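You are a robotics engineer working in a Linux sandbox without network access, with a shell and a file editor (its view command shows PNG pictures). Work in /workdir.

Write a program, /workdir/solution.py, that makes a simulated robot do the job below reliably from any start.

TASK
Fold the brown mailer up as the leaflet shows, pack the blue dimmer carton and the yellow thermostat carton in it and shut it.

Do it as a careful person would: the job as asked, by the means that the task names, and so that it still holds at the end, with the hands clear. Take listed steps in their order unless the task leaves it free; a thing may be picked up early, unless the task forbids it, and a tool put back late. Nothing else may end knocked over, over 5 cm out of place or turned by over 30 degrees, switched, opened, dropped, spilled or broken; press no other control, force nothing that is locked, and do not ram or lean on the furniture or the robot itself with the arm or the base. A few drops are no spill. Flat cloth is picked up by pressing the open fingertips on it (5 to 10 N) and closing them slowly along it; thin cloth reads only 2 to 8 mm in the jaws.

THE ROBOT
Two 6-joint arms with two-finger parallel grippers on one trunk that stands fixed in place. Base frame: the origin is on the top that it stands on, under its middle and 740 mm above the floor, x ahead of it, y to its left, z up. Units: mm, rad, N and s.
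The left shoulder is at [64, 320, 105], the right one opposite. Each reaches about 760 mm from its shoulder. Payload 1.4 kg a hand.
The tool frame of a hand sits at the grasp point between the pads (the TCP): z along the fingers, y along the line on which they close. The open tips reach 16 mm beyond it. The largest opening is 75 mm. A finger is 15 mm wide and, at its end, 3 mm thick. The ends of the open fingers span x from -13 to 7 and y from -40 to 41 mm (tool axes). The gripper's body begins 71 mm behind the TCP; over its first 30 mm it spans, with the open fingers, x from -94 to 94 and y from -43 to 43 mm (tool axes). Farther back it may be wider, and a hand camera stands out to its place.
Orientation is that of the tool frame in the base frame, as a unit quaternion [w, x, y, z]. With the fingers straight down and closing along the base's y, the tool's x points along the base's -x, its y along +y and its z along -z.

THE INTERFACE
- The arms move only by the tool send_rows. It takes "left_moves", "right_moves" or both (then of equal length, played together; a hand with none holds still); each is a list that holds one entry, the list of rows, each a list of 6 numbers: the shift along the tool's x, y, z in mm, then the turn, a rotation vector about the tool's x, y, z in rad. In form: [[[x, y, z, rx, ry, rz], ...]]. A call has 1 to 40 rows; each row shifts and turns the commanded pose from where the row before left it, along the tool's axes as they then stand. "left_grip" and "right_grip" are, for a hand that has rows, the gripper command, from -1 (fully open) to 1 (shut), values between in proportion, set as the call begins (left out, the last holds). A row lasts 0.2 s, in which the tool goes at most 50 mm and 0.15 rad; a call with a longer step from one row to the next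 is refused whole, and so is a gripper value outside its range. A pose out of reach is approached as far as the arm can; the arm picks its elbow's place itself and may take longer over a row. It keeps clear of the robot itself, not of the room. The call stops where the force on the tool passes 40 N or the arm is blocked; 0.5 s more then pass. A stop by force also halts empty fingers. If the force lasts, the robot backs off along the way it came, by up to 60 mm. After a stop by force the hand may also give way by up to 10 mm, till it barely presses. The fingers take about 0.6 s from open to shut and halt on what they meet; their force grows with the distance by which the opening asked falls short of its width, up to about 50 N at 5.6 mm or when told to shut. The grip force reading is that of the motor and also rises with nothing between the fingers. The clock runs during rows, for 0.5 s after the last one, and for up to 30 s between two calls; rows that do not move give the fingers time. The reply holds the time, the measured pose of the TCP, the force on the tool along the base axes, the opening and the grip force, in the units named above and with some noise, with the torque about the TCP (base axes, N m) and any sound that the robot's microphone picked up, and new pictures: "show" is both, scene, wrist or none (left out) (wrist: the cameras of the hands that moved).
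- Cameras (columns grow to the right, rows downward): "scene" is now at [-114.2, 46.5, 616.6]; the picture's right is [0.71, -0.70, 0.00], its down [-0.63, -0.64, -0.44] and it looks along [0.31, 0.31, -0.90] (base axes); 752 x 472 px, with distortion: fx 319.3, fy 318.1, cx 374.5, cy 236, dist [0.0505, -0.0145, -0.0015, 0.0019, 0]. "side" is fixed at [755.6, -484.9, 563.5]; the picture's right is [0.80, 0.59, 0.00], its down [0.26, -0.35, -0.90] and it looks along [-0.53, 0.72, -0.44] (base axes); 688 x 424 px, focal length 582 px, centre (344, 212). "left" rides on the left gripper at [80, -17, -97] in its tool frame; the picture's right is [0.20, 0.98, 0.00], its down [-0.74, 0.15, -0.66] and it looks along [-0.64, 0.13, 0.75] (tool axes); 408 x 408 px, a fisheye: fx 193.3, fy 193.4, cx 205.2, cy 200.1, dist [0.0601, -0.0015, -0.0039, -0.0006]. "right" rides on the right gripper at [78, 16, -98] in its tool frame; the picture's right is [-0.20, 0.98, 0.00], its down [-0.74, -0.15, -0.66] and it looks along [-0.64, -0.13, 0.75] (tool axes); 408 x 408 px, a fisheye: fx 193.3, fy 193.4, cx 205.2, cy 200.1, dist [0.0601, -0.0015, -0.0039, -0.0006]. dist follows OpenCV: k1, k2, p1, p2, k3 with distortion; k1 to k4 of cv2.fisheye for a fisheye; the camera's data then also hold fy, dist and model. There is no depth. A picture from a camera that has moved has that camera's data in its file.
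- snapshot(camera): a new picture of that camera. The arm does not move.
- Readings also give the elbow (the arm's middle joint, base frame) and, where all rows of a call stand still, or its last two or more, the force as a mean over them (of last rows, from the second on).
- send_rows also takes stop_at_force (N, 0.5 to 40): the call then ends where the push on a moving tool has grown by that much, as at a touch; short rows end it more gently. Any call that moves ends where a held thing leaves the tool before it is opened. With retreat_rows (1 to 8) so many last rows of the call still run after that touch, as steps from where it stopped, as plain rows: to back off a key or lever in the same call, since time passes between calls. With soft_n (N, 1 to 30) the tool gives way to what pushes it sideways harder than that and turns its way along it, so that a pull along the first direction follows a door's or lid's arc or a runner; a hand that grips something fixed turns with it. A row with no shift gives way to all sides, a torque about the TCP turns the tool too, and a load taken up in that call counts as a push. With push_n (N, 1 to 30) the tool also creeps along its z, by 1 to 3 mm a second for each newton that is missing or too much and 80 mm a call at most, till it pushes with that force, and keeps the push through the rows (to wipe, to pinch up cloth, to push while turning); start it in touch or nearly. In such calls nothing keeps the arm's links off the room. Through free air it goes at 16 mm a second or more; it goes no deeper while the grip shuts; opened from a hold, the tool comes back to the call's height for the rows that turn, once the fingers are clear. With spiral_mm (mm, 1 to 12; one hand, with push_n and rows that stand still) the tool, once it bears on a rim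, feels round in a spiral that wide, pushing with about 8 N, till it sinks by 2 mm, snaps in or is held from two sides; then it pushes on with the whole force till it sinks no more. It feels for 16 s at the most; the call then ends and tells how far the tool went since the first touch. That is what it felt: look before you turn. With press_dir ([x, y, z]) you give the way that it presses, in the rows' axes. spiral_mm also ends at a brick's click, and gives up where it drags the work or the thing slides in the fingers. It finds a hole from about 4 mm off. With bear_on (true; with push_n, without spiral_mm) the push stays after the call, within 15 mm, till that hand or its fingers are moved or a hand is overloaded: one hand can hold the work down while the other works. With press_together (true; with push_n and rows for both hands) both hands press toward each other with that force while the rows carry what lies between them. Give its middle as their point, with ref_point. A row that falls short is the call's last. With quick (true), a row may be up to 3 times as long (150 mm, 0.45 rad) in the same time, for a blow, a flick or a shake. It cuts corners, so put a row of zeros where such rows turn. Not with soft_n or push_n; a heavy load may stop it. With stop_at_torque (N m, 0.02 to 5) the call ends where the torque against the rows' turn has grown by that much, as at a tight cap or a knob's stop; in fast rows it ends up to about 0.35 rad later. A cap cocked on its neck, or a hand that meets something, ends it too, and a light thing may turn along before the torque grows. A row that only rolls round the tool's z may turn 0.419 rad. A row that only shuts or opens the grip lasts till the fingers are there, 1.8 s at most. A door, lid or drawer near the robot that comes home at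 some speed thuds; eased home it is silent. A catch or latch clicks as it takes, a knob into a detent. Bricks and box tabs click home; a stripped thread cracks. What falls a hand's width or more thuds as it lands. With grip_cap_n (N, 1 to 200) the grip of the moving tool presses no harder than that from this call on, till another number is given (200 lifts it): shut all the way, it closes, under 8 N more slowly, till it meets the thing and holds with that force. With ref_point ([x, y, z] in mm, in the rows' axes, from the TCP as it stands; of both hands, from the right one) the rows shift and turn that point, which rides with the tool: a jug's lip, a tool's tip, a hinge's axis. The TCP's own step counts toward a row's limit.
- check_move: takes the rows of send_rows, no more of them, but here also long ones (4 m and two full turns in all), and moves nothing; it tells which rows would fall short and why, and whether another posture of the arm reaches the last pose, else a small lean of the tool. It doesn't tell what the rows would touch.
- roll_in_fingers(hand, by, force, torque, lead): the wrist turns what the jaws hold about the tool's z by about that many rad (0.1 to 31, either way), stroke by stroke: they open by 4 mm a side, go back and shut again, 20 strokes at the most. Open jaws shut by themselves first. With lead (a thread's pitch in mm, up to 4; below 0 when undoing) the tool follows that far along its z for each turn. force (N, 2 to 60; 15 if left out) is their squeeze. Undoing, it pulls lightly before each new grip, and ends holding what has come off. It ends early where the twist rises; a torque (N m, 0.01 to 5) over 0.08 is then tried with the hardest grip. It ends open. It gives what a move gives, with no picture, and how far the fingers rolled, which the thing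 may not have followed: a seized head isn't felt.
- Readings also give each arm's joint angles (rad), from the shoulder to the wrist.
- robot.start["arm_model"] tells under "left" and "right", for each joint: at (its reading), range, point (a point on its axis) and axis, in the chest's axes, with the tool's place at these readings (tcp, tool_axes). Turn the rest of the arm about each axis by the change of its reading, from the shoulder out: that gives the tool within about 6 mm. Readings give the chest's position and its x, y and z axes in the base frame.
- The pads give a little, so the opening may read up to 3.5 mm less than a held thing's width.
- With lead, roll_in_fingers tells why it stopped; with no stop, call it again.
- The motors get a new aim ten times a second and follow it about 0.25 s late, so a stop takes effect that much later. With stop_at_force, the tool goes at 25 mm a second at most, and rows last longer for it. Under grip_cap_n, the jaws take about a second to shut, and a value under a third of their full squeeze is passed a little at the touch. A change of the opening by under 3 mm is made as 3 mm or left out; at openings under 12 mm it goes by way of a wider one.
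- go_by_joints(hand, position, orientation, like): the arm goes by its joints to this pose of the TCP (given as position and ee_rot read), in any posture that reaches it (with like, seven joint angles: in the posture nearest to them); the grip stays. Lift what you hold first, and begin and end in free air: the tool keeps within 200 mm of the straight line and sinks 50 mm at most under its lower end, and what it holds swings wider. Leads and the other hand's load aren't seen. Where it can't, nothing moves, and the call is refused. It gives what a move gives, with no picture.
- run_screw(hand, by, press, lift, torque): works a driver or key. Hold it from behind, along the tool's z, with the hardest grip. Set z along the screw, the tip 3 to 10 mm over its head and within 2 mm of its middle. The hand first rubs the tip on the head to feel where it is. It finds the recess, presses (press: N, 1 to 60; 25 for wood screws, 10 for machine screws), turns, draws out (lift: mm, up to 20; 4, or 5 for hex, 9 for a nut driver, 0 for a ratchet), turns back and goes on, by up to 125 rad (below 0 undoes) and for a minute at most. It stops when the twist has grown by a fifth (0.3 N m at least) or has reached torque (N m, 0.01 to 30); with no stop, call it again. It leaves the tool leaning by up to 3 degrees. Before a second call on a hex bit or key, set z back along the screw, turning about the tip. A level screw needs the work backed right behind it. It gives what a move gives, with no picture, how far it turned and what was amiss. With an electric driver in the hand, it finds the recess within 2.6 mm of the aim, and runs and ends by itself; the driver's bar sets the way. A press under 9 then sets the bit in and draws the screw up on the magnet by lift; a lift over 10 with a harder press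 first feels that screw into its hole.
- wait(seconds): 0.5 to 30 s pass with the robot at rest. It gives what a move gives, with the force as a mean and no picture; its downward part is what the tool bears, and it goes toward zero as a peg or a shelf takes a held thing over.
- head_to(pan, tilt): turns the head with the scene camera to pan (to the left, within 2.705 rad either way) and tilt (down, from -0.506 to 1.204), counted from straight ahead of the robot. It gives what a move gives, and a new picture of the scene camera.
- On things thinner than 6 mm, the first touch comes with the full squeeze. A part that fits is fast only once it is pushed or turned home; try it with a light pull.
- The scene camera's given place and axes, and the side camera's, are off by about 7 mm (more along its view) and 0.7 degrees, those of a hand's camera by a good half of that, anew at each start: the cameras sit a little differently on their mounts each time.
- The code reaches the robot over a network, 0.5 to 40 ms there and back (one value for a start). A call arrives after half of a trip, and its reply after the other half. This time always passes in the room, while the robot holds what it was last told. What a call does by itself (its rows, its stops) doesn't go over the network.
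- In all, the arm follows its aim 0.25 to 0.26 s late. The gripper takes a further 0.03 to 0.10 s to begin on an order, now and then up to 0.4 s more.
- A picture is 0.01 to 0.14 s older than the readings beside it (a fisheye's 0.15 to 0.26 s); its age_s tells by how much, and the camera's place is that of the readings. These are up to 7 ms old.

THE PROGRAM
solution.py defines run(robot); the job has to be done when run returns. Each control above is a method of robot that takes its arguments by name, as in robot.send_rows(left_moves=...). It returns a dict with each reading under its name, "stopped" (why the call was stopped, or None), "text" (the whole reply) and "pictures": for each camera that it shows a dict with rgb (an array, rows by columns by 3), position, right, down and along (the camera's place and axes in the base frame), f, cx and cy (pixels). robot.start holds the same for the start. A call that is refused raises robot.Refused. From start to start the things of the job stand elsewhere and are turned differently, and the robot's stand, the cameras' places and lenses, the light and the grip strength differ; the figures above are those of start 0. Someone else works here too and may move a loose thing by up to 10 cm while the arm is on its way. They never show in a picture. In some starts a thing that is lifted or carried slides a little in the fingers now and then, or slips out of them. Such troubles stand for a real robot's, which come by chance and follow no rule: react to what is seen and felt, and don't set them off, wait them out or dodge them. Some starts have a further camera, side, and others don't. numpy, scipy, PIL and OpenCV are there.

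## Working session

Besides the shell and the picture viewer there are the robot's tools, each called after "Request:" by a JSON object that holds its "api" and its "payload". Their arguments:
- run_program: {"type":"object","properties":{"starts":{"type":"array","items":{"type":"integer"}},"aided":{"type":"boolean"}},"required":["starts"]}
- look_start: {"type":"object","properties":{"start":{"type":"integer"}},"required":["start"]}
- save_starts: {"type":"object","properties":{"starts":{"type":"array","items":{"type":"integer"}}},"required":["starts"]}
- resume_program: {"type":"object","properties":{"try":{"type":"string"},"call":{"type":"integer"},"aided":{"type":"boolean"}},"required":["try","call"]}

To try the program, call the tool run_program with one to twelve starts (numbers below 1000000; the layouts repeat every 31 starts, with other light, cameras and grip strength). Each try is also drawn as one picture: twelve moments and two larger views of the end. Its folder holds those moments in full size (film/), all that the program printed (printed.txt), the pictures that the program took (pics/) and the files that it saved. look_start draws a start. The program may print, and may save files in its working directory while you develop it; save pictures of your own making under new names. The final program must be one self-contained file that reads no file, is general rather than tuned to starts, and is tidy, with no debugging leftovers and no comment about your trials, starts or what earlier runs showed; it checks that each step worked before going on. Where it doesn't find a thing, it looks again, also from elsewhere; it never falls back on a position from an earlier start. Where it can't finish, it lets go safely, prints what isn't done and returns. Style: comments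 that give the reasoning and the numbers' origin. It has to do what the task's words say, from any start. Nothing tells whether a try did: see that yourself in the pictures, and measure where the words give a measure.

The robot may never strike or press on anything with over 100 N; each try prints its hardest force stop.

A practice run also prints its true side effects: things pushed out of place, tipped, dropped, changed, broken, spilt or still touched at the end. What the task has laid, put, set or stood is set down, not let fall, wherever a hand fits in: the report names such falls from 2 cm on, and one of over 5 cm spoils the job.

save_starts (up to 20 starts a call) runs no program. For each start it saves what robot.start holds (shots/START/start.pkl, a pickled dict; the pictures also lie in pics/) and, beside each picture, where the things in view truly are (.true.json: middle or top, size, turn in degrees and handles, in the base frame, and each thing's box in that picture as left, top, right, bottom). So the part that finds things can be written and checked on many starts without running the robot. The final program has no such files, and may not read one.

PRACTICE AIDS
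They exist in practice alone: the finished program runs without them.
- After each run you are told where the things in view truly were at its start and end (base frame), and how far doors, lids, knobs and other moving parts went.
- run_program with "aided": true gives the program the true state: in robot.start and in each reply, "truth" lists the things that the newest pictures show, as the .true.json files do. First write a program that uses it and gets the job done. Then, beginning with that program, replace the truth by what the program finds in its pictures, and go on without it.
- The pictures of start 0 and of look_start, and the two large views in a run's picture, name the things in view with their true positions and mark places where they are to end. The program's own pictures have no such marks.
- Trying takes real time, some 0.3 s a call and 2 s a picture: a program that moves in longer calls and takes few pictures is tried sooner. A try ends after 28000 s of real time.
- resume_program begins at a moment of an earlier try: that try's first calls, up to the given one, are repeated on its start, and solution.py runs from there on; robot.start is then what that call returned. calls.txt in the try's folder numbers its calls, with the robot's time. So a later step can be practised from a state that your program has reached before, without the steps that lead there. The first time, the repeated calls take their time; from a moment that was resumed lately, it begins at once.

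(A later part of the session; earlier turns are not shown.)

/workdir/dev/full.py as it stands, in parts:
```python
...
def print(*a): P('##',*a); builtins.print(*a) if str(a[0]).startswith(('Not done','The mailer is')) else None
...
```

```bash
cd /workdir; cat src/b2_model.py src/b3_see.py; cat dev/harness.py dev/full.py; cat b.sh
```

```text
# ------------------------------------------------------------------ the hinged mailer

def mirrored(half):
    return half + [(-x, y) for x, y in half[::-1]]


def panel_table():
    """name: (parent, a point of the crease, direction away from it, outline), all on the flat blank.
    Side panels are named with + or - for their side."""
    ear = [(90, 63), (145, 64.5), (145, 103.5), (119.5, 117.3), (90, 119.5)]
    table = {'floor': (None, (0, 59), (0, -1), mirrored([(93.3, -59), (93.3, 59)])),
             'front': ('floor', (0, -59), (0, -1), mirrored([(90, -121.3), (90, -59)])),
             'back': ('floor', (0, 59), (0, 1), mirrored([(90, 59), (90, 122)])),
             'lid': ('back', (0, 122), (0, 1), mirrored([(82.2, 122), (82.2, 236.2)])),
             'tuck': ('lid', (0, 236.2), (0, 1), mirrored([(77, 236.2), (77, 270), (74, 281), (66, 289), (55, 291.5)]))}
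    for s, side in ((1, '+'), (-1, '-')):
        for name, parent, x, outline in (
                ('front ear', 'front', 90, [(x, -y) for x, y in ear]), ('back ear', 'back', 90, ear),
                ('outer', 'floor', 93.3, [(93.3, -60), (156.3, -60), (156.3, 60), (93.3, 60)]),
                ('top', 'outer' + side, 156.3, [(156.3, -58), (163.1, -56), (163.1, 56), (156.3, 58)]),
                ('inner', 'top' + side, 163.1, [(163.1, -56), (223, -53), (223, 53), (163.1, 56)]),
                ('wing', 'lid', 82.2, [(82.2, 124), (100, 129), (116, 143.5), (128, 160), (135.5, 173), (135.5, 208),
                                       (82.2, 227.3)])):
            table[name + side] = (parent, (s * x, 0), (s, 0), [(s * x, y) for x, y in outline])
    return table


PANELS = panel_table()
MID = 1.5                                # the creases lie in the middle of the card


def panel_frames(angles):
    """For each panel the turn and shift that take its flat points to mailer axes; angles in degrees."""
    frames = {None: (np.eye(3), np.zeros(3))}
    for name, (parent, point, away, _) in PANELS.items():
        (R, t), point = frames[parent], vec(*point, MID)
        fold = rot(vec(away[1], -away[0], 0) * angles.get(name, 0) * RAD)
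        frames[name] = (R @ fold, t + R @ (point - fold @ point))
    return frames


def on_panel(angles, name, x, y, z=MID):
    R, t = panel_frames(angles)[name]
    return R @ vec(x, y, z) + t


def panel_cloud(outline, spacing=14):
    """Points all over a flat panel."""
    corners = np.array(outline, np.float32)
    (x0, y0), (x1, y1) = corners.min(0), corners.max(0)
    grid = [(x, y) for x in np.linspace(x0, x1, int((x1 - x0) / spacing) + 2)
            for y in np.linspace(y0, y1, int((y1 - y0) / spacing) + 2)]
    return np.array([(x, y, MID) for x, y in grid if cv2.pointPolygonTest(corners, (float(x), float(y)), True) > -4])


CLOUDS = {name: panel_cloud(panel[3]) for name, panel in PANELS.items()}


SIGN = {1: '+', -1: '-'}


def side_creases(side):
    return [name + SIGN[side] for name in ('front ear', 'back ear', 'outer', 'top', 'inner')]


class Mailer:
    """What is known of the mailer: its pose (x, y, yaw), its creases' angles in degrees, and which sides are locked."""

    def __init__(self, pose, angles=None, locked=()):
        self.pose, self.angles, self.locked = np.array(pose, float), dict.fromkeys(PANELS, 0) | (angles or {}), set(locked)

    def copy(self, angles=None):
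        return Mailer(self.pose, self.angles | (angles or {}), self.locked)

    def lock(self, side):
        self.locked.add(side)
        self.angles.update(dict.fromkeys(side_creases(side) + ['front', 'back'], 90))

    def cloud(self):
        frames = panel_frames(self.angles)
        return placed(self.pose, np.vstack([points @ frames[name][0].T + frames[name][1] for name, points in CLOUDS.items()]))

    def spreads(self):
        """The creases that are free to move, and by how much (degrees) a fit may turn each at one go."""
        fixed = ['floor'] + [name for side in self.locked for name in side_creases(side)]
        return {name: 1 if self.locked and name in ('front', 'back') else 5 for name in PANELS if name not in fixed}

    def choices(self):
        """For each loose part, all the ways in which it may stand."""
        parts = [] if self.locked else [[{name: a, 'floor': 0} for a in range(0, 110, 6)] for name in ('back', 'front')]
        if not self.locked and self.angles['back'] < 62:               # the lid may outweigh the floor and tip it up
            parts.append([{'floor': a, 'back': a, 'front': b} for a in range(0, 45, 4) for b in range(0, 61, 10)])
        shutting = len(self.locked) == 2
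        parts.append([{'lid': a, 'tuck': b} for a in range(-12, 97 if shutting else 25, 6) for b in range(-15, 125 if shutting else 35, 12)])
        for side, sign in SIGN.items():
            if shutting:
                parts.append([{'wing' + sign: a} for a in range(0, 130, 10)])
            if side not in self.locked:
                parts += [[{ear + sign: a} for a in range(-24, 110, 8)] for ear in ('front ear', 'back ear')]
                parts.append([{'outer' + sign: a, 'top' + sign: b, 'inner' + sign: b} for a in range(0, 91, 10) for b in range(0, 91, 10)])
        return parts

# ------------------------------------------------------------------ seeing the mailer

SLABS = {name: vec(*((x, y, z) for x, y in panel[3] for z in (.4, 2.6))) for name, panel in PANELS.items()}


class Plan:
    """A picture redrawn on a level plane, in square cells. The grid is laid askew, so that no edge of a thing that
    stands square to the robot runs along it."""

    def __init__(self, view, points, margin, cell, height=0):
        self.eye, self.cell, self.height, self.axes, self.corner = view.t, cell, height, rot_z(.4), np.zeros(2)
        spots = self.cells(points)
        self.corner = spots.min(0) - margin / cell
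        u, v = np.meshgrid(*(np.arange(n) for n in np.ptp(spots, axis=0) + 2 * margin / cell))
        self.points = self.place(np.dstack([u, v]))
        self.pixels = view.project(self.points).astype(np.float32)
        self.colour = self.redraw(view.smooth)
        self.seen = self.redraw(np.ones(view.smooth.shape[:2])) > .99
        red, yellow = tints(self.colour)
        self.warmth, lit = red + yellow, self.colour.max(2) > 35
        self.green = lit & (red < -.09) & (yellow > -.05)
        self.blue = lit & (yellow < -.22) & (red < -.17)
        self.yellow = lit & (yellow > .68) & (red < .4)

    def redraw(self, image):
        return cv2.remap(image.astype(np.float32), self.pixels, None, cv2.INTER_LINEAR)

    def grown(self, mask, by):
        disc = cv2.getStructuringElement(cv2.MORPH_ELLIPSE, (2 * int(np.ceil(by / self.cell)) + 1,) * 2)
        return cv2.dilate(np.uint8(mask), disc) > 0

    def filled(self, mask, by):
        """A mask without its holes and gaps of up to twice `by` mm."""
        return ~self.grown(~self.grown(mask, by), by)

    def cells(self, points):
        """The cells in which points show."""
        rays = np.asarray(points) - self.eye
        return ((self.eye + rays * (self.height - self.eye[2]) / rays[..., 2:]) @ self.axes)[..., :2] / self.cell - self.corner

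    def place(self, cells):
        return ((np.asarray(cells) + self.corner) * self.cell) @ self.axes[:, :2].T + self.height * UP

    def covered(self, *clouds):
        """The cells behind convex things, each given by points that span it."""
        mask = np.zeros(self.seen.shape, np.uint8)
        for points in clouds:
            cv2.fillConvexPoly(mask, cv2.convexHull(np.int32(self.cells(points) * 16)), 1, shift=4)
        return mask > 0

    def behind(self, balls):
        rays = self.points[::3, ::3] - self.eye
        rays, mask = rays / np.linalg.norm(rays, axis=2, keepdims=True), np.zeros(rays.shape[:2], bool)
        for ball in balls:
            to = ball[:3] - self.eye
            mask = mask | (rays @ to > np.sqrt(max(to @ to - (ball[3] + 8) ** 2, 0)))
        return cv2.resize(np.uint8(mask), self.seen.shape[::-1], interpolation=cv2.INTER_NEAREST) > 0

    def draw(self, pose, angles):
        """For each cell the number of the mailer's panel that shows there, or 0."""
        frames, turn = panel_frames(angles), rot_z(pose[2])
        labels, heights = np.zeros(self.seen.shape, np.uint8), np.zeros(self.seen.shape, np.float32)
        foot = self.cells(self.eye * (1, 1, 0))
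        for k, (name, slab) in enumerate(SLABS.items()):
            R, t = frames[name]
            corners = (slab @ R.T + t) @ turn.T + (pose[0], pose[1], 0)
            spots = self.cells(corners)
            (x0, y0), (x1, y1) = (np.clip(ends, 0, labels.shape[::-1]).astype(int) for ends in (spots.min(0), spots.max(0) + 2))
            if x1 > x0 and y1 > y0:
                mask = np.zeros((y1 - y0, x1 - x0), np.uint8)
                cv2.fillConvexPoly(mask, cv2.convexHull(np.int32((spots - (x0, y0)) * 16)), 1, shift=4)
                # How far a plane is enlarged on the plan changes linearly from cell to cell, and tells what lies on top.
                normal, scale = turn @ R[:, 2], self.eye[2] / (self.eye[2] - corners[:, 2])
                a, b, c = self.axes.T @ normal / (normal @ (corners.mean(0) - self.eye) + 1e-6) * (self.cell, self.cell, -self.eye[2])
                near = np.clip(np.float32(a * (np.arange(x0, x1) - foot[0]) + c) + np.float32(b * (np.arange(y0, y1) - foot[1]))[:, None],
                               scale.min(), scale.max())
                on_top = (mask > 0) & (near > heights[y0:y1, x0:x1])
                heights[y0:y1, x0:x1][on_top], labels[y0:y1, x0:x1][on_top] = near[on_top], k + 1
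        return labels


BLOCK, CAP, GAIN = 12, .3, 3.5


class Sighting:
    """Fits the hinged mailer to a picture of the head camera: drawn, it has to cover the card and nothing else,
    and each panel has to be of one shade."""

    def __init__(self, view, points, margin, cell, others=()):
        plan = self.plan = Plan(view, points, margin, cell)
        # Card has a warmth of 0.44, the room's floor 0.14 and the top -0.06: an edge lies half way.
        around = np.clip(cv2.erode(plan.warmth, np.ones((9, 9))), -.06, .14)
        self.card = np.clip(((plan.warmth - around) / (.42 - around) - .5) * 2 + .5, 0, 1)
        arms = plan.behind(view.balls) & (self.card < .5) & ~plan.grown(plan.green, 3)
        hidden = arms | plan.filled(plan.blue | plan.yellow, 14) | plan.covered(*others)
        self.weight = np.float32(plan.seen & ~plan.grown(hidden, 4.5))
        self.shade, self.sure = np.log(plan.colour[..., 0] + 10), (self.weight > 0) & (self.card > .9)
        # Corners are dark, so shades are compared only within small blocks.
        rows, columns = np.indices(self.card.shape) // BLOCK
        self.blocks = (rows * (columns.max() + 1) + columns) * (len(PANELS) + 1)

    def misfit(self, pose, angles):
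        """Two pictures: of wrong cover, and of shades that differ from their panel's."""
        labels = self.plan.draw(pose, angles)
        inside = (labels > 0) & self.sure
        panel, shade = self.blocks[inside] + labels[inside], self.shade[inside]
        uneven = np.zeros(labels.shape, np.float32)
        uneven[inside] = np.clip(shade - (np.bincount(panel, shade) / np.maximum(np.bincount(panel), 1))[panel], -CAP, CAP) * GAIN
        return np.dstack([self.weight * ((labels > 0) - self.card), uneven])

    def cost(self, pose, angles):
        """The wrongly drawn area, in square millimetres."""
        return float((self.misfit(pose, angles) ** 2).sum()) * self.plan.cell ** 2

    def shift(self, mailer, turns):
        """Slide and turn the mailer as a whole to where it covers most card."""
        found, votes = [(0, mailer.pose)], self.weight * (2 * self.card - 1)
        for turn in turns:
            pose = mailer.pose + (0, 0, turn * RAD)
            labels = self.plan.draw(pose, mailer.angles)
            x, y, w, h = cv2.boundingRect(labels)
            _, score, _, spot = cv2.minMaxLoc(cv2.matchTemplate(votes, np.float32(labels[y:y + h, x:x + w] > 0), cv2.TM_CCORR))
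            found.append((score, pose + self.plan.place(spot) - self.plan.place((x, y))))
        mailer.pose = max(found, key=lambda pair: pair[0])[1]

    def scan(self, mailer, expected):
        """Try each loose part all over its range. What does not show stays as it is expected to be."""
        for choices in mailer.choices():
            present = {name: mailer.angles[name] for name in choices[0]}
            mailer.angles.update(min([present] + choices, key=lambda choice: self.cost(mailer.pose, mailer.angles | choice) + sum(
                3 * min(abs(angle - expected[name]), 40) for name, angle in choice.items())))

    def refine(self, mailer, spreads, blurs):
        """Gauss-Newton on the pose and on the creases of `spreads`, which tells how far (degrees) each may be off."""
        names = list(spreads)
        start = x = np.r_[mailer.pose, [mailer.angles[name] for name in names]]
        prior = np.diag(np.r_[40, 40, .3, list(spreads.values())] ** -2.)
        steps = np.r_[1, 1, .008, [.6 if name in ('back', 'lid') else 1.5 for name in names]] * self.plan.cell / 2.25
        for blur in blurs:
            def blurred(x):
                misfit = self.misfit(x[:3], mailer.angles | dict(zip(names, x[3:])))
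                return cv2.GaussianBlur(misfit, (0, 0), blur)[::2, ::2].ravel()

            miss = blurred(x)
            J = np.array([blurred(x + step) - blurred(x - step) for step in np.diag(steps * blur)]).T / (2 * steps * blur)
            x = x - np.linalg.solve(J.T @ J + prior, J.T @ miss + prior @ (x - start))
        mailer.pose = x[:3]
        mailer.angles.update(zip(names, x[3:]))

    def doubt(self, mailer):
        """The part of the drawn mailer that lies on no card, or card next to it that it leaves out; and the part that shows."""
        drawn = self.plan.draw(mailer.pose, mailer.angles) > 0
        wrong = self.weight * abs(drawn - self.card) * self.plan.grown(drawn, 25)
        shown = (self.weight * drawn).sum()
        return (~self.plan.grown(wrong < .5, 3)).sum() / (shown + 1), shown / (drawn.sum() + 1)


def see_mailer(view, guesses, others):
    """The mailer that explains a picture best, beginning from each of the guesses, and its sighting."""
    rough = Sighting(view, np.vstack([guess.cloud() for guess in guesses]), 150, 3.5, others)
    found = []
    for guess in guesses:
        for turns in ((), range(-36, 37, 4)):             # either it has stayed in its place, or it has not
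            mailer = guess.copy()
            rough.shift(mailer, turns)
            for _ in range(2):
                rough.scan(mailer, guess.angles)
                rough.refine(mailer, {}, (2, 1.5))
            rough.refine(mailer, mailer.spreads(), (1.5,))
            found.append((rough.cost(mailer.pose, mailer.angles) + 60 * len(found), mailer, guess))
    _, mailer, guess = min(found, key=lambda entry: entry[0])
    fine = Sighting(view, mailer.cloud(), 50, 1.5, others)
    fine.refine(mailer, mailer.spreads(), (3, 2))
    fine.scan(mailer, guess.angles)
    fine.refine(mailer, mailer.spreads(), (2, 1.5, 1.5))
    return mailer, fine


def follow_mailer(view, known, others):
    """The same for a mailer that may have been moved, but not folded. It stays put unless elsewhere fits much better."""
    rough = Sighting(view, known.cloud(), 150, 3.5, others)
    stayed, moved = known.copy(), known.copy()
    rough.shift(moved, range(-36, 37, 4))
    for mailer in (stayed, moved):
        rough.refine(mailer, {}, (2, 1.5))
    mailer = moved if rough.cost(moved.pose, moved.angles) < rough.cost(stayed.pose, stayed.angles) - 600 else stayed
    fine = Sighting(view, mailer.cloud(), 50, 2, others)
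    fine.refine(mailer, {}, (3, 2, 1.5))
    return mailer, fine

# ================================================================== DEV HARNESS
import pickle, time, traceback
np.set_printoptions(precision=1, suppress=True, linewidth=220)
_OUT = open('out.txt', 'w')
import builtins
def P(*a): builtins.print(*a, file=_OUT, flush=True)
class Spy:
    def __init__(s, robot):
        s._r = robot; s.start = robot.start; s.Refused = robot.Refused; s.T = {}; s.log = []; s.n = 0; s.t = 0; s.body = None; s.tag = ''
        s.note('start', {}, robot.start)
    def note(s, name, k, r):
        s.t = r.get('t', s.t)
        if r.get('truth'):
            s.T = {t['name'].replace('brown mailer ', ''): t for t in r['truth']}
            if 'brown mailer' in s.T: s.M = s.T['brown mailer']
        cm = {a.name: (a.command, a.offset.copy(), a.mount) for a in s.body.arms} if s.body else None
        s.log.append(dict(n=s.n, name=name, tag=s.tag, args={a: b for a, b in k.items() if 'moves' not in a}, reply=dict(r), cmd=cm))
        if r.get('stopped') or 'out of reach' in r.get('text', ''):
            P(f'  !! call {s.n} {s.tag}:', (r.get('stopped') or [l for l in r['text'].split('\n') if 'reach' in l][0])[:260])
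        for l in r.get('text', '').split('\n'):
            if any(w in l for w in ('sound', 'click', 'heard', 'thud')): P(f'  ~~ call {s.n} {s.tag}:', l[:160])
    def __getattr__(s, name):
        def f(**k):
            r = getattr(s._r, name)(**k); s.n += 1; s.note(name, k, r); return r
        return f
    def pose(s): return vec(*s.M['centre'][:2], s.M['yaw'] * RAD)
    def ang(s, n): return s.T[n]['now'] if n in s.T else float('nan')
    def hinges(s):
        sh = lambda n: ''.join(w[0] for w in n.split())
        return ' '.join(f"{sh(n)}={v['now']:.0f}" for n, v in sorted(s.T.items()) if abs(v.get('now', 0)) > 1.5)
    def rep(s, tag, *arms):
        t = f'{s.n} {tag}:'
        if hasattr(s, 'M'):
            m = s.pose(); Rm = rot_z(m[2]); c = vec(m[0], m[1], 0)
            for a in arms:
                p = a.pose()[0]
                t += f" {a.name[0]} {Rm.T @ (p - c)} e{Rm.T @ (p - a.aim()[0])} F{Rm.T @ a.force} w{a.opening:.0f}"
            t += f" | M{s.M['centre'][:2]} {s.M['yaw']} t{s.M['tilt']} " + s.hinges()
        P(t)
def main(f):
    def run(robot):
        spy = Spy(robot); t0 = time.process_time()
        try: f(spy)
        except Exception as e: P('EXC', ' < '.join(f'{f.name}:{f.lineno}' for f in traceback.extract_tb(e.__traceback__)[:0:-1]), repr(e)[:200])
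        P(f'calls {spy.n} t {spy.t} cpu {time.process_time() - t0:.0f}', time.strftime('%H:%M:%S'))
        pickle.dump(spy.log, open('log.pkl', 'wb'))
    return run
# dev hooks for the whole job
import builtins
def print(*a): P('##',*a); builtins.print(*a) if str(a[0]).startswith(('Not done','The mailer is')) else None
SH={'front':'f','back':'b','lid':'l','tuck':'t'}
def short(n): return SH.get(n) or ''.join(w[0] for w in n[:-1].split())+n[-1]
def truth_angles(r):
    out={}
    for n,v in r.T.items():
        if 'now' not in v: continue
        w=n.split(); sd={'right':'+','left':'-'}.get(w[0],''); k=' '.join(w[1:] if sd else w)
        k={'front wall':'front','back wall':'back','tuck flap':'tuck','outer wall':'outer','wall top':'top','inner wall':'inner','lid wing':'wing'}.get(k,k)
        out[k+sd]=v['now']
    return out
def _seen(b,m,doubt,shown):
    r=b.robot; T=truth_angles(r); s=f'{r.n} t{r.t:.0f} seen {m.pose[:2].round()} {wrap(m.pose[2])/RAD:.0f} d{doubt:.3f} s{shown:.2f}'
    if hasattr(r,'M'): e=m.pose-r.pose(); s+=f" e{e[:2]} {wrap(e[2])/RAD:.1f}"+(f" TILT{r.M['tilt']}" if r.M['tilt']>2 else '')
    import sys
    if sys._getframe(1).f_code.co_name=='look':
        fixed=[n for sd in m.locked for n in side_creases(sd)]
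        s+=' '+' '.join(f"{short(n)}{a:.0f}"+(f"({T[n]:.0f})" if n in T and abs(T[n]-a)>4 else '') for n,a in m.angles.items() if n!='floor' and n not in fixed and max(abs(a),abs(T.get(n,0)))>6)
        if m.locked: s+=f' L{sorted(m.locked)}'
    else: s='   '+s
    P(s)
Body.seen=_seen
Body.surveyed=lambda b,S:P('survey',[S.count(a) for a in (None,*b.arms)],*[a.offset/([RAD]*6+[1]*3) for a in b.arms],b.head_shift,((S.poses[-1]-b.robot.pose()+[0,0,np.pi])%[1e9,1e9,2*np.pi]*[0,0,1/RAD]-[0,0,180])[2:] if hasattr(b.robot,'M') else '',(S.poses[-1]-b.robot.pose())[:2] if hasattr(b.robot,'M') else '')
Body.planned=lambda b,step,cost,goal,least:P(f'   plan {step.name}: here {cost:.2f}'+('' if goal is None else f' -> {(goal*[1,1,1/RAD]).round()} {least:.2f}')+f' cpu{time.process_time():.0f}')
def _begin(b,step):
    r=b.robot; r.tag=step.name; P(f'== {r.n} t{r.t:.0f} {step.name} #{step.tries}')
    j=r.job; pickle.dump(dict(n=r.n,arms=[(a.offset,a.mount,a.command) for a in b.arms],head=b.head_shift,m=vars(j.mailer),room=vars(j.room),cartons=[vars(c) for c in j.cartons],step=step.name),open(f'state{r.n}.pkl','wb'))
Body.begin=_begin
def _cs(b,c,exp):
    t=b.robot.T.get(c.name); P(f'   carton {c.colour} {c.pose[:2]} {c.pose[2]/RAD:.0f} foot{c.foot} w{c.size[0]} vs head {(c.pose-exp)*[1,1,1/RAD]}',c.pose[:2]-t['centre'][:2] if t else '')
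Body.carton_seen=_cs
NOTES=(); LATEST=1e11
def _note(b,tag,*a):
    r=b.robot
    if r.tag.startswith(NOTES):
        r.rep('      '+tag,*[a for a in b.arms if a.pose()[0][2]<108 or abs(a.pose()[0][1])<300])
Body.note=_note; Rehearsal.note=lambda *a:None
_Job=Job
class Job(_Job):
    def __init__(s,r): P('wall',time.strftime('%H:%M:%S')); assert time.time()<LATEST; super().__init__(r); r.job=s; r.body=s.body
run=main(run)
#!/bin/bash
# b.sh [extra python line] : dev build of the whole job
cd /workdir; cat src/*.py dev/harness.py dev/full.py > solution.py
for a in "$@"; do if [ -f "$a" ]; then cat "$a" >> solution.py; else echo "$a" >> solution.py; fi; done; python3 -m py_compile solution.py
```

```bash
cd /workdir; grep -l "getcwd\|environ" tmp/*.py dev/*.py | head; ls runs | tail -20; ls runs/084_start2; W=200; cut -c1-200 runs/084_start2/out.txt | grep -v "^   [0-9]* t[0-9]* seen\|^survey\|plan.*here [0-9.]* cpu"
```

```text
tmp/dbg.py
tmp/dry.py
tmp/q.py
tmp/rep.py
dev/sheet.py
080_start1
080_start3
080_start8
081_start3
082_start1
083_start1
084_start0
084_start11
084_start15
084_start2
084_start22
084_start25
084_start3
084_start4
084_start5
084_start6
084_start7
084_start8
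085_start25
086_start25
calls.txt
film
film.png
log.pkl
out.txt
pics
printed.txt
solution.py
state106.pkl
state128.pkl
state162.pkl
state235.pkl
wall 00:23:29
   plan raise the back wall: here inf -> [210.  15. -26.] 0.84 cpu9
35 t84 seen [112.  20.] -62 d0.044 s1.00 e[-1.6  2.6] -0.5 f16 be--7(0)
38 t94 seen [112.  20.] -63 d0.044 s1.00 e[-1.8  3.2] -0.6 f15 fe--9 be--8(0)
41 t110 seen [112.  21.] -63 d0.043 s1.00 e[-2.  4.] -0.8 f14 fe--15 be--12(0) o--8 i-8(0)
  !! call 47 : stopped in row 18 (right hand): the force on the tool passed its limit at 40 N (the readings are from after the stop); the commanded pose is now the measured one
## stopped in row 18 (right hand): the force on the tool passed its limit at 40 N (the readings are from after the stop); the commanded pose is now the measured one
56 t156 seen [149.  35.] -46 d0.023 s1.00 e[-3.3  6. ] -1.7 f16 fe-31 be--19(0) o--12 i-7(0)
   plan raise the back wall: here 0.99 -> [210.  15. -26.] 0.59 cpu51
== 106 t264 raise the back wall #1
## the fingers missed the front wall
128 t313 seen [209.  17.] -27 d0.000 s1.00 e[-3.3 -2.6] -0.3 TILT21 f-9(1) b25 be--16(0)
== 128 t313 raise the back wall #2
## a flap could not be lifted by its edge
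162 t397 seen [203.  22.] -26 d0.000 s1.00 e[-3.4 -4.6] -0.3 TILT26 b29 fe--14 be--14(0)
== 162 t397 raise the back wall #3
## the fingers missed the tuck
179 t443 seen [219.  32.] -24 d0.000 s1.00 e[-0.4 -0.4] -0.3 f30 b25 fe-14
   plan raise the back wall: here 1.62 -> [210.  15. -26.] 0.62 cpu78
== 235 t541 raise the back wall #4
## the fingers missed the tuck
252 t579 seen [207.  -0.] -21 d0.015 s1.00 e[0.3 0.7] -0.1 f26 b22 fe-6 w--6(0)
## could not raise the back wall
## Not done: raise the back wall; raise the front wall; fold the right ears in; fold the left ears in; crease the right side wall; crease the left side wall; roll the right side wall over; roll the le
calls 252 t 579.3 cpu 92 00:40:40
```

```bash
cd /workdir; for s in 22 3 4 7; do echo "#### $s"; cut -c1-220 runs/084_start$s/out.txt | grep -v "^   [0-9]* t[0-9]* seen\|^survey\|plan.*here [0-9.]* cpu" | head -48; done
```

```text
#### 22
wall 00:23:28
   plan raise the back wall: here inf -> [225.  95. -16.] 1.59 cpu17
  !! call 30 : stopped in row 26 (right hand): the force on the tool passed its limit at 44 N (the readings are from after the stop); the commanded pose is now the measured one
## stopped in row 26 (right hand): the force on the tool passed its limit at 44 N (the readings are from after the stop); the commanded pose is now the measured one
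39 t92 seen [104. 179.] -54 d0.013 s0.96 e[-1.   0.1] -0.8 b7(-0) be+6(0) fe-17(0)
   plan raise the back wall: here 1.91 -> [225.  95. -16.] 1.57 cpu47
== 89 t214 raise the back wall #1
## a flap could not be lifted by its edge
123 t289 seen [227. 108.] -15 d0.000 s1.00 e[ 2.6 -0.4] -0.3 f-7 fe+-6(0) fe-7
== 123 t289 raise the back wall #2
## a flap could not be lifted by its edge
157 t383 seen [227. 110.] -15 d0.000 s1.00 e[ 2.8 -0.7] -0.2 f-8 fe+-7(0)
== 157 t383 raise the back wall #3
## a flap could not be lifted by its edge
191 t479 seen [226. 113.] -15 d0.000 s1.00 e[ 2.7 -0.8] -0.1 f-8 fe+-6(0)
== 191 t479 raise the back wall #4
## a flap could not be lifted by its edge
225 t576 seen [227. 118.] -15 d0.000 s1.00 e[3.9 0.6] -0.2 fe-6
## could not raise the back wall
## Not done: raise the back wall; raise the front wall; fold the right ears in; fold the left ears in; crease the right side wall; crease the left side wall; roll the right side wall over; roll the left side wall over; p
calls 229 t 587.8 cpu 122 00:40:02
#### 3
wall 00:24:06
   plan raise the back wall: here inf -> [330. -55. 196.] 0.45 cpu7
  !! call 25 : right hand out of reach, approached as far as the arm can: row 23 (row 23: the arm would meet the robot's body; short by 10.0 mm and 0.087 rad)
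## a hand fell short of its way
30 t66 seen [207. -87.] 121 d0.003 s1.00 e[ 6.8 -0.8] -0.0 be+30
== 72 t158 raise the back wall #1
105 t249 seen [310. -61.] -178 d0.000 s1.00 e[ 4.2 -0.2] 0.1 f31 b91 be+-37 be--16(-38)
== 105 t249 raise the front wall #1
124 t310 seen [310. -79.] 171 d0.000 s1.00 e[4.4 0.7] -0.2 f56 b84 l6(-0) be+-35 be--24(-38)
   plan raise the front wall: here 0.68 -> [285. -15. 196.] 0.30 cpu34
133 t332 seen [284. -17.] -166 d0.000 s1.00 e[4.4 0.1] -0.0 f54 b86 be+-39 be--26
== 133 t332 raise the front wall #2
151 t391 seen [285. -19.] -167 d0.003 s1.00 e[ 3.9 -0.9] 0.2 f90 b88 be+-38 fe--34 be--26 i-6
   plan fold the left ears in: here inf -> [295. -60. -90.] 0.45 cpu47
160 t421 seen [302. -60.] -91 d0.001 s1.00 e[ 5.7 -0.1] -0.2 f86 b89 fe+-36 be+-39 fe--34 be--39
== 160 t421 fold the left ears in #1
  !! call 166 fold the left ears in: stopped in row 7 (left hand): the arm was blocked (forearm on something outside); the commanded pose is now the measured one
## stopped in row 7 (left hand): the arm was blocked (forearm on something outside); the commanded pose is now the measured one
  !! call 169 fold the left ears in: stopped in row 4 (left hand): the arm was blocked (forearm on something outside); the commanded pose is now the measured one
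175 t458 seen [302. -60.] -91 d0.002 s1.00 e[ 4.9 -0.1] -0.1 f86 b87 fe+-36 be+-39 fe--34 be--40
== 175 t458 fold the left ears in #2
  !! call 181 fold the left ears in: stopped in row 7 (left hand): the arm was blocked (forearm on something outside); the commanded pose is now the measured one
## stopped in row 7 (left hand): the arm was blocked (forearm on something outside); the commanded pose is now the measured one
  !! call 184 fold the left ears in: stopped in row 4 (left hand): the arm was blocked (forearm on something outside); the commanded pose is now the measured one
190 t497 seen [303. -60.] -91 d0.002 s1.00 e[ 5.1 -0.1] -0.1 f86 b86 fe+-36 be+-39 fe--35 be--40
== 190 t497 fold the left ears in #3
  !! call 196 fold the left ears in: stopped in row 7 (left hand): the arm was blocked (forearm on something outside); the commanded pose is now the measured one
## stopped in row 7 (left hand): the arm was blocked (forearm on something outside); the commanded pose is now the measured one
  !! call 199 fold the left ears in: stopped in row 4 (left hand): the arm was blocked (forearm on something outside); the commanded pose is now the measured one
205 t534 seen [304. -61.] -91 d0.002 s1.00 e[ 4.9 -0.7] 0.1 f86 b85 fe+-36 be+-40 fe--35 be--40
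== 205 t534 fold the left ears in #4
  !! call 211 fold the left ears in: stopped in row 7 (left hand): the arm was blocked (forearm on something outside); the commanded pose is now the measured one
## stopped in row 7 (left hand): the arm was blocked (forearm on something outside); the commanded pose is now the measured one
  !! call 214 fold the left ears in: stopped in row 4 (left hand): the arm was blocked (forearm on something outside); the commanded pose is now the measured one
220 t572 seen [305. -61.] -91 d0.002 s1.00 e[ 5.6 -0.8] 0.2 f86 b84 fe+-36 be+-39 fe--35 be--40
## could not fold the left ears in
## Not done: fold the left ears in; fold the right ears in; crease the left side wall; crease the right side wall; roll the left side wall over; roll the right side wall over; pack the blue dimmer carton; pack the yellow
calls 220 t 572.4 cpu 83 00:40:33
#### 4
wall 00:23:25
   plan raise the back wall: here inf -> [315. -35. 186.] 0.47 cpu7
  !! call 25 : right hand out of reach, approached as far as the arm can: row 23 (row 23: the arm would meet the robot's body; short by 4.0 mm and 0.035 rad)
## a hand fell short of its way
30 t68 seen [179. -86.] 111 d0.009 s1.00 e[ 2.2 -2.8] 0.8 l-8(-0) fe+8(-0) be+73 o+11 w+33 be--7(0)
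== 80 t175 raise the back wall #1
113 t266 seen [302. -29.] 174 d0.004 s1.00 e[ 3.8 -0.9] 0.2 f30 b92 be+-36 w+32(0) be--8(-37)
== 113 t266 raise the front wall #1
  !! call 127 raise the front wall: left hand out of reach, approached as far as the arm can: row 1 (row 1: the arm would meet the other arm; short by 6.0 mm and 0.035 rad)
## a hand fell short of its way
137 t331 seen [300. -48.] 167 d0.006 s1.00 e[  1.3 -11. ] -2.4 f55(66) b94(88) t-15(-1) be+-37 w+32(0) fe--12 be--18(-37) o-75(-0) t-15 i-15
   plan raise the front wall: here 0.64 -> [315. -35. 196.] 0.39 cpu36
146 t353 seen [308. -36.] -164 d0.000 s1.00 e[ 5.3 -1.1] -0.2 f55 b88 be+-35 be--29
== 146 t353 raise the front wall #2
  !! call 159 raise the front wall: stopped in row 6 (right hand): the force on the tool passed its limit at 40 N (the readings are from after the stop); the commanded pose is now the measured one
## stopped in row 6 (right hand): the force on the tool passed its limit at 40 N (the readings are from after the stop); the commanded pose is now the measured one
168 t409 seen [ 305. -164.] -166 d0.083 s1.00 e[ -0.1 -46.8] 0.4 TILT25 f52 b98(74) l-38(-2) fe+-7(-1) be+19(-25) o+-29(-1) t+86(0) i+90(-0) w+16(-0) fe-12 be--21(-37)
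171 t419 seen [ 307. -110.] -168 d0.000 s1.00 e[ 5.6 -1.4] -0.7 f73 b85(79) l-11(-0) be+-29 fe-11(-0) be--33
   plan fold the left ears in: here inf -> [340. -80. -90.] 0.53 cpu59
181 t454 seen [338. -84.] -90 d0.007 s1.00 e[ 3.9 -1.6] -0.2 f71 b80 be+-30 be--39
== 181 t454 fold the left ears in #1
210 t517 seen [338. -84.] -91 d0.010 s1.00 e[ 3.5 -1.5] 0.4 f62 b68 be+-32 fe-82 be-82
   plan fold the right ears in: here inf -> [ 325.  -40. -110.] 0.59 cpu74
219 t544 seen [320. -39.] -111 d0.008 s1.00 e[ 6.6 -0. ] -0.5 f58 b83 l-7(-0) be+-32 fe-86(82) be-84
== 219 t544 fold the right ears in #1
248 t608 seen [321. -40.] -111 d0.009 s1.00 e[ 6.9 -0.9] -0.7 f57 b73 fe+78 be+83 fe-86(82) be-85 o--6(0) t-6(-0)
   plan crease the left side wall: here 1.01 -> [ 340.  -60. -100.] 0.57 cpu89
257 t634 seen [328. -58.] -100 d0.012 s1.00 e[4.6 0.1] -0.3 f56 b74 l-6(-0) t7 fe+82 be+83 fe-83 be-84
266 t660 seen [332. -61.] -101 d0.013 s1.00 e[ 4.7 -0.7] 0.4 f56 b73 fe+82 be+84 fe-83 be-84
== 266 t660 crease the left side wall #1
## the fingers missed the inner wall
288 t713 seen [332. -66.] -100 d0.012 s1.00 e[5.2 0.2] -0.5 f55 b75 fe+81 be+84 fe-83 be-84
== 288 t713 crease the left side wall #2
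## the fingers missed the inner wall
310 t766 seen [332. -71.] -100 d0.011 s1.00 e[ 4.9 -1. ] -0.5 f56 b76 fe+82 be+84 fe-84 be-84
== 310 t766 crease the left side wall #3
## the fingers missed the inner wall
332 t819 seen [331. -77.] -100 d0.008 s1.00 e[ 4.7 -0.5] 0.5 f56 b76 fe+82 be+84 fe-83 be-83
== 332 t819 crease the left side wall #4
## the fingers missed the inner wall
354 t872 seen [331. -83.] -101 d0.007 s1.00 e[ 4.7 -0.4] 0.2 f56 b76 fe+82 be+84 fe-82 be-82
## could not crease the left side wall
## Not done: crease the left side wall; crease the right side wall; roll the left side wall over; roll the right side wall over; pack the blue dimmer carton; pack the yellow thermostat carton; fold the wings and the tuck
calls 354 t 871.9 cpu 135 00:45:10
#### 7
wall 00:22:42
   plan raise the back wall: here inf -> [285. -15. 196.] 0.31 cpu5
## the mailer has been moved
44 t93 seen [157. 182.] 82 d0.005 s0.97 e[-0.8 -0.3] -0.0 l9(0) be+113(0) be-11
  !! call 58 : stopped in row 19 (right hand): the force on the tool passed its limit at 41 N (the readings are from after the stop); the commanded pose is now the measured one
## stopped in row 19 (right hand): the force on the tool passed its limit at 41 N (the readings are from after the stop); the commanded pose is now the measured one
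67 t147 seen [174. 124.] 107 d0.082 s0.97 e[2.4 1.3] -0.2 b-16(-0) l19 t-21 be+30(0) be-11 w-9
70 t158 seen [175. 125.] 107 d0.084 s0.98 e[2.7 1.7] -0.3 b-15(-0) l12 t-22 be+32(0) o+-7(0) i+7(0) be-11
73 t172 seen [175. 125.] 107 d0.081 s0.98 e[2.6 1.8] -0.3 b-19(-0) l24 t-36 be+32(0) o+-7(0) t+7(-0) i+7(0) be-9 w-13
  !! call 79 : stopped in row 15 (right hand): the force on the tool passed its limit at 42 N (the readings are from after the stop); the commanded pose is now the measured one
## stopped in row 15 (right hand): the force on the tool passed its limit at 42 N (the readings are from after the stop); the commanded pose is now the measured one
88 t217 seen [193.  58.] 131 d0.063 s1.00 e[ 1.1 -1.9] -0.1 b-13 l16 t-7 w+-30 w-6(0)
91 t227 seen [193.  59.] 131 d0.048 s1.00 e[ 1.1 -1.1] -0.1 b-8 l9(0) be+10(0) w+-76
94 t242 seen [193.  59.] 131 d0.037 s1.00 e[ 1.  -1.2] -0.0 l6 t-7 be+10 w+-101
   plan raise the back wall: here 1.01 -> [285. -15. 196.] 0.30 cpu78
== 152 t368 raise the back wall #1
  !! call 163 raise the back wall: stopped in row 15 (left hand): the force on the tool passed its limit at 40 N (the readings are from after the stop); the commanded pose is now the measured one
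## stopped in row 15 (left hand): the force on the tool passed its limit at 40 N (the readings are from after the stop); the commanded pose is now the measured one
172 t413 seen [290. -18.] -165 d0.003 s1.00 e[-1.3 -1.6] -0.1 b5 w+-60(0)
== 172 t413 raise the back wall #2
## the fingers missed the front wall
194 t468 seen [287. -22.] -166 d0.001 s1.00 e[-0.5  0.5] 0.3 TILT17 b18 w+-34(0)
== 194 t468 raise the back wall #3
  !! call 211 raise the back wall: stopped in row 19 (right hand): the force on the tool passed its limit at 40 N (the readings are from after the stop); the commanded pose is now the measured one
## stopped in row 19 (right hand): the force on the tool passed its limit at 40 N (the readings are from after the stop); the commanded pose is now the measured one
220 t535 seen [274.   6.] -166 d0.001 s1.00 e[-0.5 -3. ] 0.6 f21(27) b82(75) l-10(1) be+-11 o+-9(0) t+8(-0) i+9 be--11
== 220 t535 raise the front wall #1
  !! call 233 raise the front wall: left hand out of reach, approached as far as the arm can: row 1 (row 1: the arm would meet the other arm; short by 4.0 mm and 0.017 rad)
## a hand fell short of its way
  !! call 241 raise the front wall: right hand out of reach, approached as far as the arm can: row 20 (row 20: the arm can't take that pose from this posture; short by 7.0 mm and 0.017 rad)
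## a hand fell short of its way
## Not done: raise the front wall; fold the left ears in; fold the right ears in; crease the left side wall; crease the right side wall; roll the left side wall over; roll the right side wall over; pack the blue dimmer c
calls 242 t 591.1 cpu 102 00:39:15
```

```bash
cd /workdir; cat tmp/lg.py; cat > tmp/lb.py <<'E'
import pickle,sys,numpy as np
np.set_printoptions(precision=0,suppress=True,linewidth=200)
L=pickle.load(open(f'/workdir/runs/{sys.argv[1]}/log.pkl','rb'))
a,b=int(sys.argv[2]),int(sys.argv[3])
for e in L[a:b+1]:
    r=e['reply']; s=f"{e['n']} {e['name'][:5]} t{r.get('t',0):.0f}"
    for n in ('left','right'):
        if n+'_position' in r:
            c=e['cmd'][n][0][0] if e['cmd'] else np.zeros(3)
            s+=f" | {n[0]} {np.array(r[n+'_position'])} cmd{c} F{np.array(r[n+'_wrist_force'])} w{r[n+'_gripper_width']:.0f}"
    if r.get('stopped'): s+=' STOP '+r['stopped'][:40]
    M=[t for t in r.get('truth') or [] if t['name']=='brown mailer']
    if M: s+=f" M{np.array(M[0]['centre'])} {M[0]['yaw']:.0f} t{M[0]['tilt']:.0f}"
    print(s)
E
python3 tmp/lb.py 084_start22 25 34; python3 tmp/lb.py 084_start2 42 50;  python3 tmp/lb.py 084_start7 53 60; python3 tmp/lb.py 084_start7 74 80; python3 tmp/lb.py 084_start11 35 41
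```

```text
# lg.py RUN a b : readings of calls a..b in mailer axes, with the true hinges
import sys,pickle,glob,os,re; sys.path.insert(0,'/workdir'); os.chdir('/workdir/tmp')
from solution import *
import builtins; print=builtins.print
d=sorted(glob.glob(f'../runs/{sys.argv[1]}*'))[-1]; log=pickle.load(open(d+'/log.pkl','rb')); a,b=int(sys.argv[2]),int(sys.argv[3]); M=None; H={}; last={}
st=pickle.load(open('../shots/0/start.pkl','rb')); arms={n:Arm(n,st) for n in('left','right')}
f=lambda v:','.join(f'{x:.0f}' for x in v).replace('-0,','0,')
for e in log:
    r=e['reply']
    for t in r.get('truth') or []:
        if t['name']=='brown mailer': M=vec(*t['centre'][:2],t['yaw']*RAD); H['M']=f"{f(t['centre'][:2])},{t['yaw']:.0f}"+(f" tilt{t['tilt']}" if t['tilt']>1 else '')
        elif 'now' in t: H[''.join(w[0] for w in t['name'].split()[2:])]=f"{t['now']:.0f}".replace('-0','0')
    for A in arms.values(): A.read(r)
    if a<=e['n']<=b:
        s=f"{e['n']} t{r.get('t',0):.0f} {'' if e['name']=='send_rows' else e['name'][:4]}"
        for n,A in arms.items():
            A.command,A.offset,_=e['cmd'][n]; p=A.pose()[0]; fr=M if M is not None else np.zeros(3)
            t=f" | {n[0]} {f(within(fr,p))} e{f(rot_z(-fr[2])@(p-A.aim()[0]))} F{f(rot_z(-fr[2])@A.force)} w{A.opening:.0f}"+(f" g{r[n+'_gripper_force']:.0f}" if r.get(n+'_gripper_force',0)>2 and A.opening>.8 else '')
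            key=np.r_[p,A.opening,A.aim()[0],r.get(n+'_gripper_force',0)/3]
            if (abs(p[1])<330 or p[2]<100) and (n not in last or abs(key-last[n]).max()>2): s+=t; last[n]=key
        ch={k:v for k,v in H.items() if last.get(k,'0')!=v}; last.update(ch)
        print(s,'|',' '.join(f'{k}={v}' for k,v in ch.items()),r.get('heard') or '',(r.get('stopped') or '')[:50])
25 send_ t64 | l [403.  58.  59.] cmd[404.  58.  58.] F[0. 0. 4.] w0 | r [ 297. -329.  124.] cmd[ 298. -329.  126.] F[-0. -0.  0.] w75 M[154. 117.   2.] -105 t0
26 send_ t66 | l [404.  58.  60.] cmd[404.  58.  58.] F[0. 1. 1.] w0 | r [138. -94.  64.] cmd[138. -93.  65.] F[-2. -4. -1.] w0 M[154. 117.   2.] -105 t0
27 head_ t68 | l [404.  58.  60.] cmd[404.  58.  58.] F[-2.  1.  0.] w0 | r [138. -94.  65.] cmd[138. -93.  65.] F[-0. -1.  0.] w0 M[154. 117.   2.] -105 t0
28 send_ t69 | l [404.  58.  23.] cmd[404.  58.  21.] F[-0. -0.  1.] w0 | r [138. -93.  30.] cmd[138. -93.  28.] F[ 0. -1.  3.] w0 M[154. 117.   2.] -105 t0
29 send_ t71 | l [407.  55.  13.] cmd[404.  58.   3.] F[-0.  0.  3.] w0 | r [138. -92.  18.] cmd[138. -93.  10.] F[ 1. -0.  8.] w0 M[156. 117.   2.] -105 t0
30 send_ t76 | l [304. 355.  18.] cmd[148. 413.  11.] F[ 3. -1. -1.] w0 | r [264. -43.  14.] cmd[346. 157. -30.] F[4. 1. 9.] w0 STOP stopped in row 26 (right hand): the forc M[108. 181.   2.] -54 t0
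31 send_ t78 | l [302. 355.  18.] cmd[304. 355.  18.] F[-0. -1. -1.] w0 | r [264. -43.  14.] cmd[264. -43.  14.] F[-0. -4.  7.] w0 M[108. 181.   2.] -54 t0
32 send_ t79 | l [302. 355.  18.] cmd[304. 355.  18.] F[-1. -0. -2.] w0 | r [260. -39.  15.] cmd[264. -43.  14.] F[-2. -2.  8.] w20 M[108. 181.   2.] -54 t0
33 send_ t81 | l [302. 355.  18.] cmd[304. 355.  18.] F[-0. -1. -0.] w0 | r [261. -40.  66.] cmd[255. -56.  77.] F[ 0. -0. -1.] w20 M[108. 181.   2.] -54 t0
34 send_ t82 | l [299. 355.  18.] cmd[302. 355.  18.] F[-1.  0. -1.] w0 | r [261. -40.  67.] cmd[255. -56.  77.] F[ 0. -0. -2.] w20 M[108. 181.   2.] -54 t0
42 send_ t125 | l [329. 445. 130.] cmd[329. 449. 131.] F[-3. -1. -1.] w75 | r [ 178. -172.   66.] cmd[ 178. -173.   64.] F[1. 1. 0.] w0 M[114.  17.   2.] -62 t0
43 send_ t129 | l [247. 147.  71.] cmd[245. 146.  71.] F[ 2. -0.  1.] w0 | r [ 178. -172.   66.] cmd[ 178. -173.   64.] F[2. 0. 0.] w0 M[114.  17.   2.] -62 t0
44 head_ t130 | l [247. 147.  71.] cmd[245. 146.  71.] F[ 1. -1.  1.] w0 | r [ 178. -172.   66.] cmd[ 178. -173.   64.] F[1. 1. 0.] w0 M[114.  17.   2.] -62 t0
45 send_ t132 | l [247. 146.  37.] cmd[245. 146.  34.] F[-1. -0.  2.] w0 | r [ 177. -172.   30.] cmd[ 178. -173.   27.] F[ 0. -1.  1.] w0 M[114.  17.   2.] -62 t0
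46 send_ t134 | l [247. 146.  24.] cmd[245. 146.  16.] F[-1. -0.  8.] w0 | r [ 178. -171.   18.] cmd[ 178. -173.    9.] F[-2. -3. 12.] w0 M[114.  17.   2.] -62 t0
47 send_ t138 | l [245. 190.  25.] cmd[204. 223.   8.] F[0. 0. 1.] w0 | r [ 357. -102.   18.] cmd[386. -87.   1.] F[ 2.  2. -0.] w0 STOP stopped in row 18 (right hand): the forc M[154.  29.   2.] -45 t0
48 send_ t139 | l [243. 191.  25.] cmd[245. 190.  25.] F[-0. -1. -0.] w0 | r [ 356. -103.   17.] cmd[ 357. -102.   18.] F[0. 1. 1.] w0 M[154.  29.   2.] -45 t0
49 send_ t140 | l [246. 189.  26.] cmd[245. 190.  25.] F[-0. -0. -0.] w20 | r [ 356. -103.   17.] cmd[ 357. -102.   18.] F[-0.  1.  0.] w0 M[152.  29.   2.] -44 t0
50 send_ t142 | l [233. 199.  85.] cmd[236. 195.  89.] F[ 1.  1. -1.] w20 | r [ 356. -103.   17.] cmd[ 357. -102.   18.] F[-0.  1.  1.] w0 M[152.  29.   2.] -44 t0
53 send_ t119 | l [262. 366.  64.] cmd[263. 366.  66.] F[ 0.  1. -2.] w0 | r [203.  28.  64.] cmd[204.  30.  69.] F[ 3.  6. -1.] w0 M[198. 184.   2.] 81 t0
54 send_ t121 | l [302. 276.  65.] cmd[304. 277.  66.] F[-4.  3. -2.] w0 | r [204.  28.  65.] cmd[204.  30.  69.] F[ 0.  1. -1.] w0 M[198. 184.   2.] 81 t0
55 head_ t122 | l [301. 276.  65.] cmd[304. 277.  66.] F[-2.  1.  0.] w0 | r [204.  28.  65.] cmd[204.  30.  69.] F[-0.  0. -2.] w0 M[198. 184.   2.] 81 t0
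56 send_ t123 | l [304. 275.  30.] cmd[304. 277.  29.] F[ 1. -0.  1.] w0 | r [204.  29.  33.] cmd[204.  30.  32.] F[-0.  2.  1.] w0 M[198. 184.   2.] 81 t0
57 send_ t125 | l [304. 276.  20.] cmd[304. 277.  11.] F[-2. -1.  9.] w0 | r [203.  29.  22.] cmd[204.  30.  14.] F[-0. -1.  7.] w0 M[198. 184.   2.] 81 t0
58 send_ t129 | l [222. 220.  23.] cmd[178. 161.  11.] F[ 0. -4.  2.] w0 | r [309.  -2.  20.] cmd[406.  17.  -7.] F[3. 1. 2.] w0 STOP stopped in row 19 (right hand): the forc M[175. 122.   2.] 107 t0
59 send_ t130 | l [220. 218.  22.] cmd[222. 220.  23.] F[-0. -1.  0.] w0 | r [315.   0.  19.] cmd[309.  -2.  20.] F[-2. -1.  3.] w0 M[175. 122.   2.] 107 t0
60 send_ t132 | l [225. 214.  24.] cmd[222. 220.  23.] F[ 1. -1.  1.] w20 | r [315.   0.  19.] cmd[309.  -2.  20.] F[-2. -1.  2.] w0 M[173. 123.   2.] 107 t0
74 send_ t186 | l [228. 250.  63.] cmd[229. 253.  65.] F[0. 1. 1.] w0 | r [ 332. -445.  126.] cmd[ 328. -446.  130.] F[-1.  1.  0.] w75 M[172. 123.   2.] 107 t0
75 send_ t190 | l [228. 251.  63.] cmd[229. 253.  65.] F[ 1. -1.  1.] w0 | r [268. -52.  61.] cmd[260. -52.  69.] F[ 0. -2. -0.] w0 M[172. 123.   2.] 107 t0
76 head_ t191 | l [228. 251.  63.] cmd[229. 253.  65.] F[ 0. -1.  0.] w0 | r [268. -52.  61.] cmd[260. -52.  69.] F[-0. -1.  0.] w0 M[172. 123.   2.] 107 t0
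77 send_ t193 | l [228. 249.  26.] cmd[229. 253.  28.] F[ 1. -0.  2.] w0 | r [270. -52.  24.] cmd[260. -52.  32.] F[-1.  1.  2.] w0 M[172. 123.   2.] 107 t0
78 send_ t194 | l [228. 249.  20.] cmd[229. 253.  10.] F[-3.  0. 16.] w0 | r [270. -52.  21.] cmd[260. -52.  14.] F[ 0.  3. 13.] w0 M[172. 123.   2.] 107 t0
79 send_ t198 | l [193. 197.  23.] cmd[170. 179.  12.] F[ 2. -2.  1.] w0 | r [375. -37.  20.] cmd[404. -17.  -6.] F[-1. -0.  1.] w0 STOP stopped in row 15 (right hand): the forc M[194.  58.   2.] 130 t0
80 send_ t199 | l [192. 195.  23.] cmd[193. 197.  23.] F[-1.  1.  1.] w0 | r [375. -36.  20.] cmd[375. -37.  20.] F[-1.  1.  3.] w0 M[194.  58.   2.] 130 t0
35 head_ t75 | l [258. 196.  63.] cmd[258. 195.  64.] F[-1.  2. -0.] w0 | r [196.   2.  70.] cmd[196.   2.  71.] F[-1. -1. -1.] w0 M[242.  83.   2.] 141 t0
36 send_ t77 | l [259. 195.  29.] cmd[258. 195.  27.] F[-0. -1.  1.] w0 | r [196.   3.  38.] cmd[196.   2.  34.] F[1. 1. 1.] w0 M[242.  83.   2.] 141 t0
37 send_ t79 | l [260. 194.  19.] cmd[258. 195.   9.] F[-1. -2. 11.] w0 | r [196.   2.  20.] cmd[196.   2.  16.] F[ 1. -0.  2.] w0 M[242.  83.   2.] 141 t0
38 send_ t80 | l [260. 194.  19.] cmd[258. 195.   3.] F[-2. -1. 16.] w0 | r [196.   2.  19.] cmd[196.   2.  10.] F[2. 2. 6.] w0 M[242.  83.   2.] 141 t0
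39 send_ t83 | l [242. 158.  21.] cmd[195.  18.  10.] F[ 2. -4. -1.] w0 | r [238. -59.  21.] cmd[ 330. -134.    9.] F[-2. -2. -1.] w0 STOP stopped in row 10 (right hand): the arm  M[250.  45.   2.] 153 t0
40 send_ t84 | l [241. 157.  20.] cmd[242. 158.  21.] F[-0. -1.  0.] w0 | r [238. -60.  21.] cmd[238. -59.  21.] F[-0. -1.  1.] w0 M[250.  45.   2.] 153 t0
41 send_ t85 | l [247. 156.  22.] cmd[242. 158.  21.] F[0. 0. 0.] w20 | r [238. -60.  21.] cmd[238. -59.  21.] F[-1. -1.  1.] w0 M[248.  45.   2.] 153 t0
```

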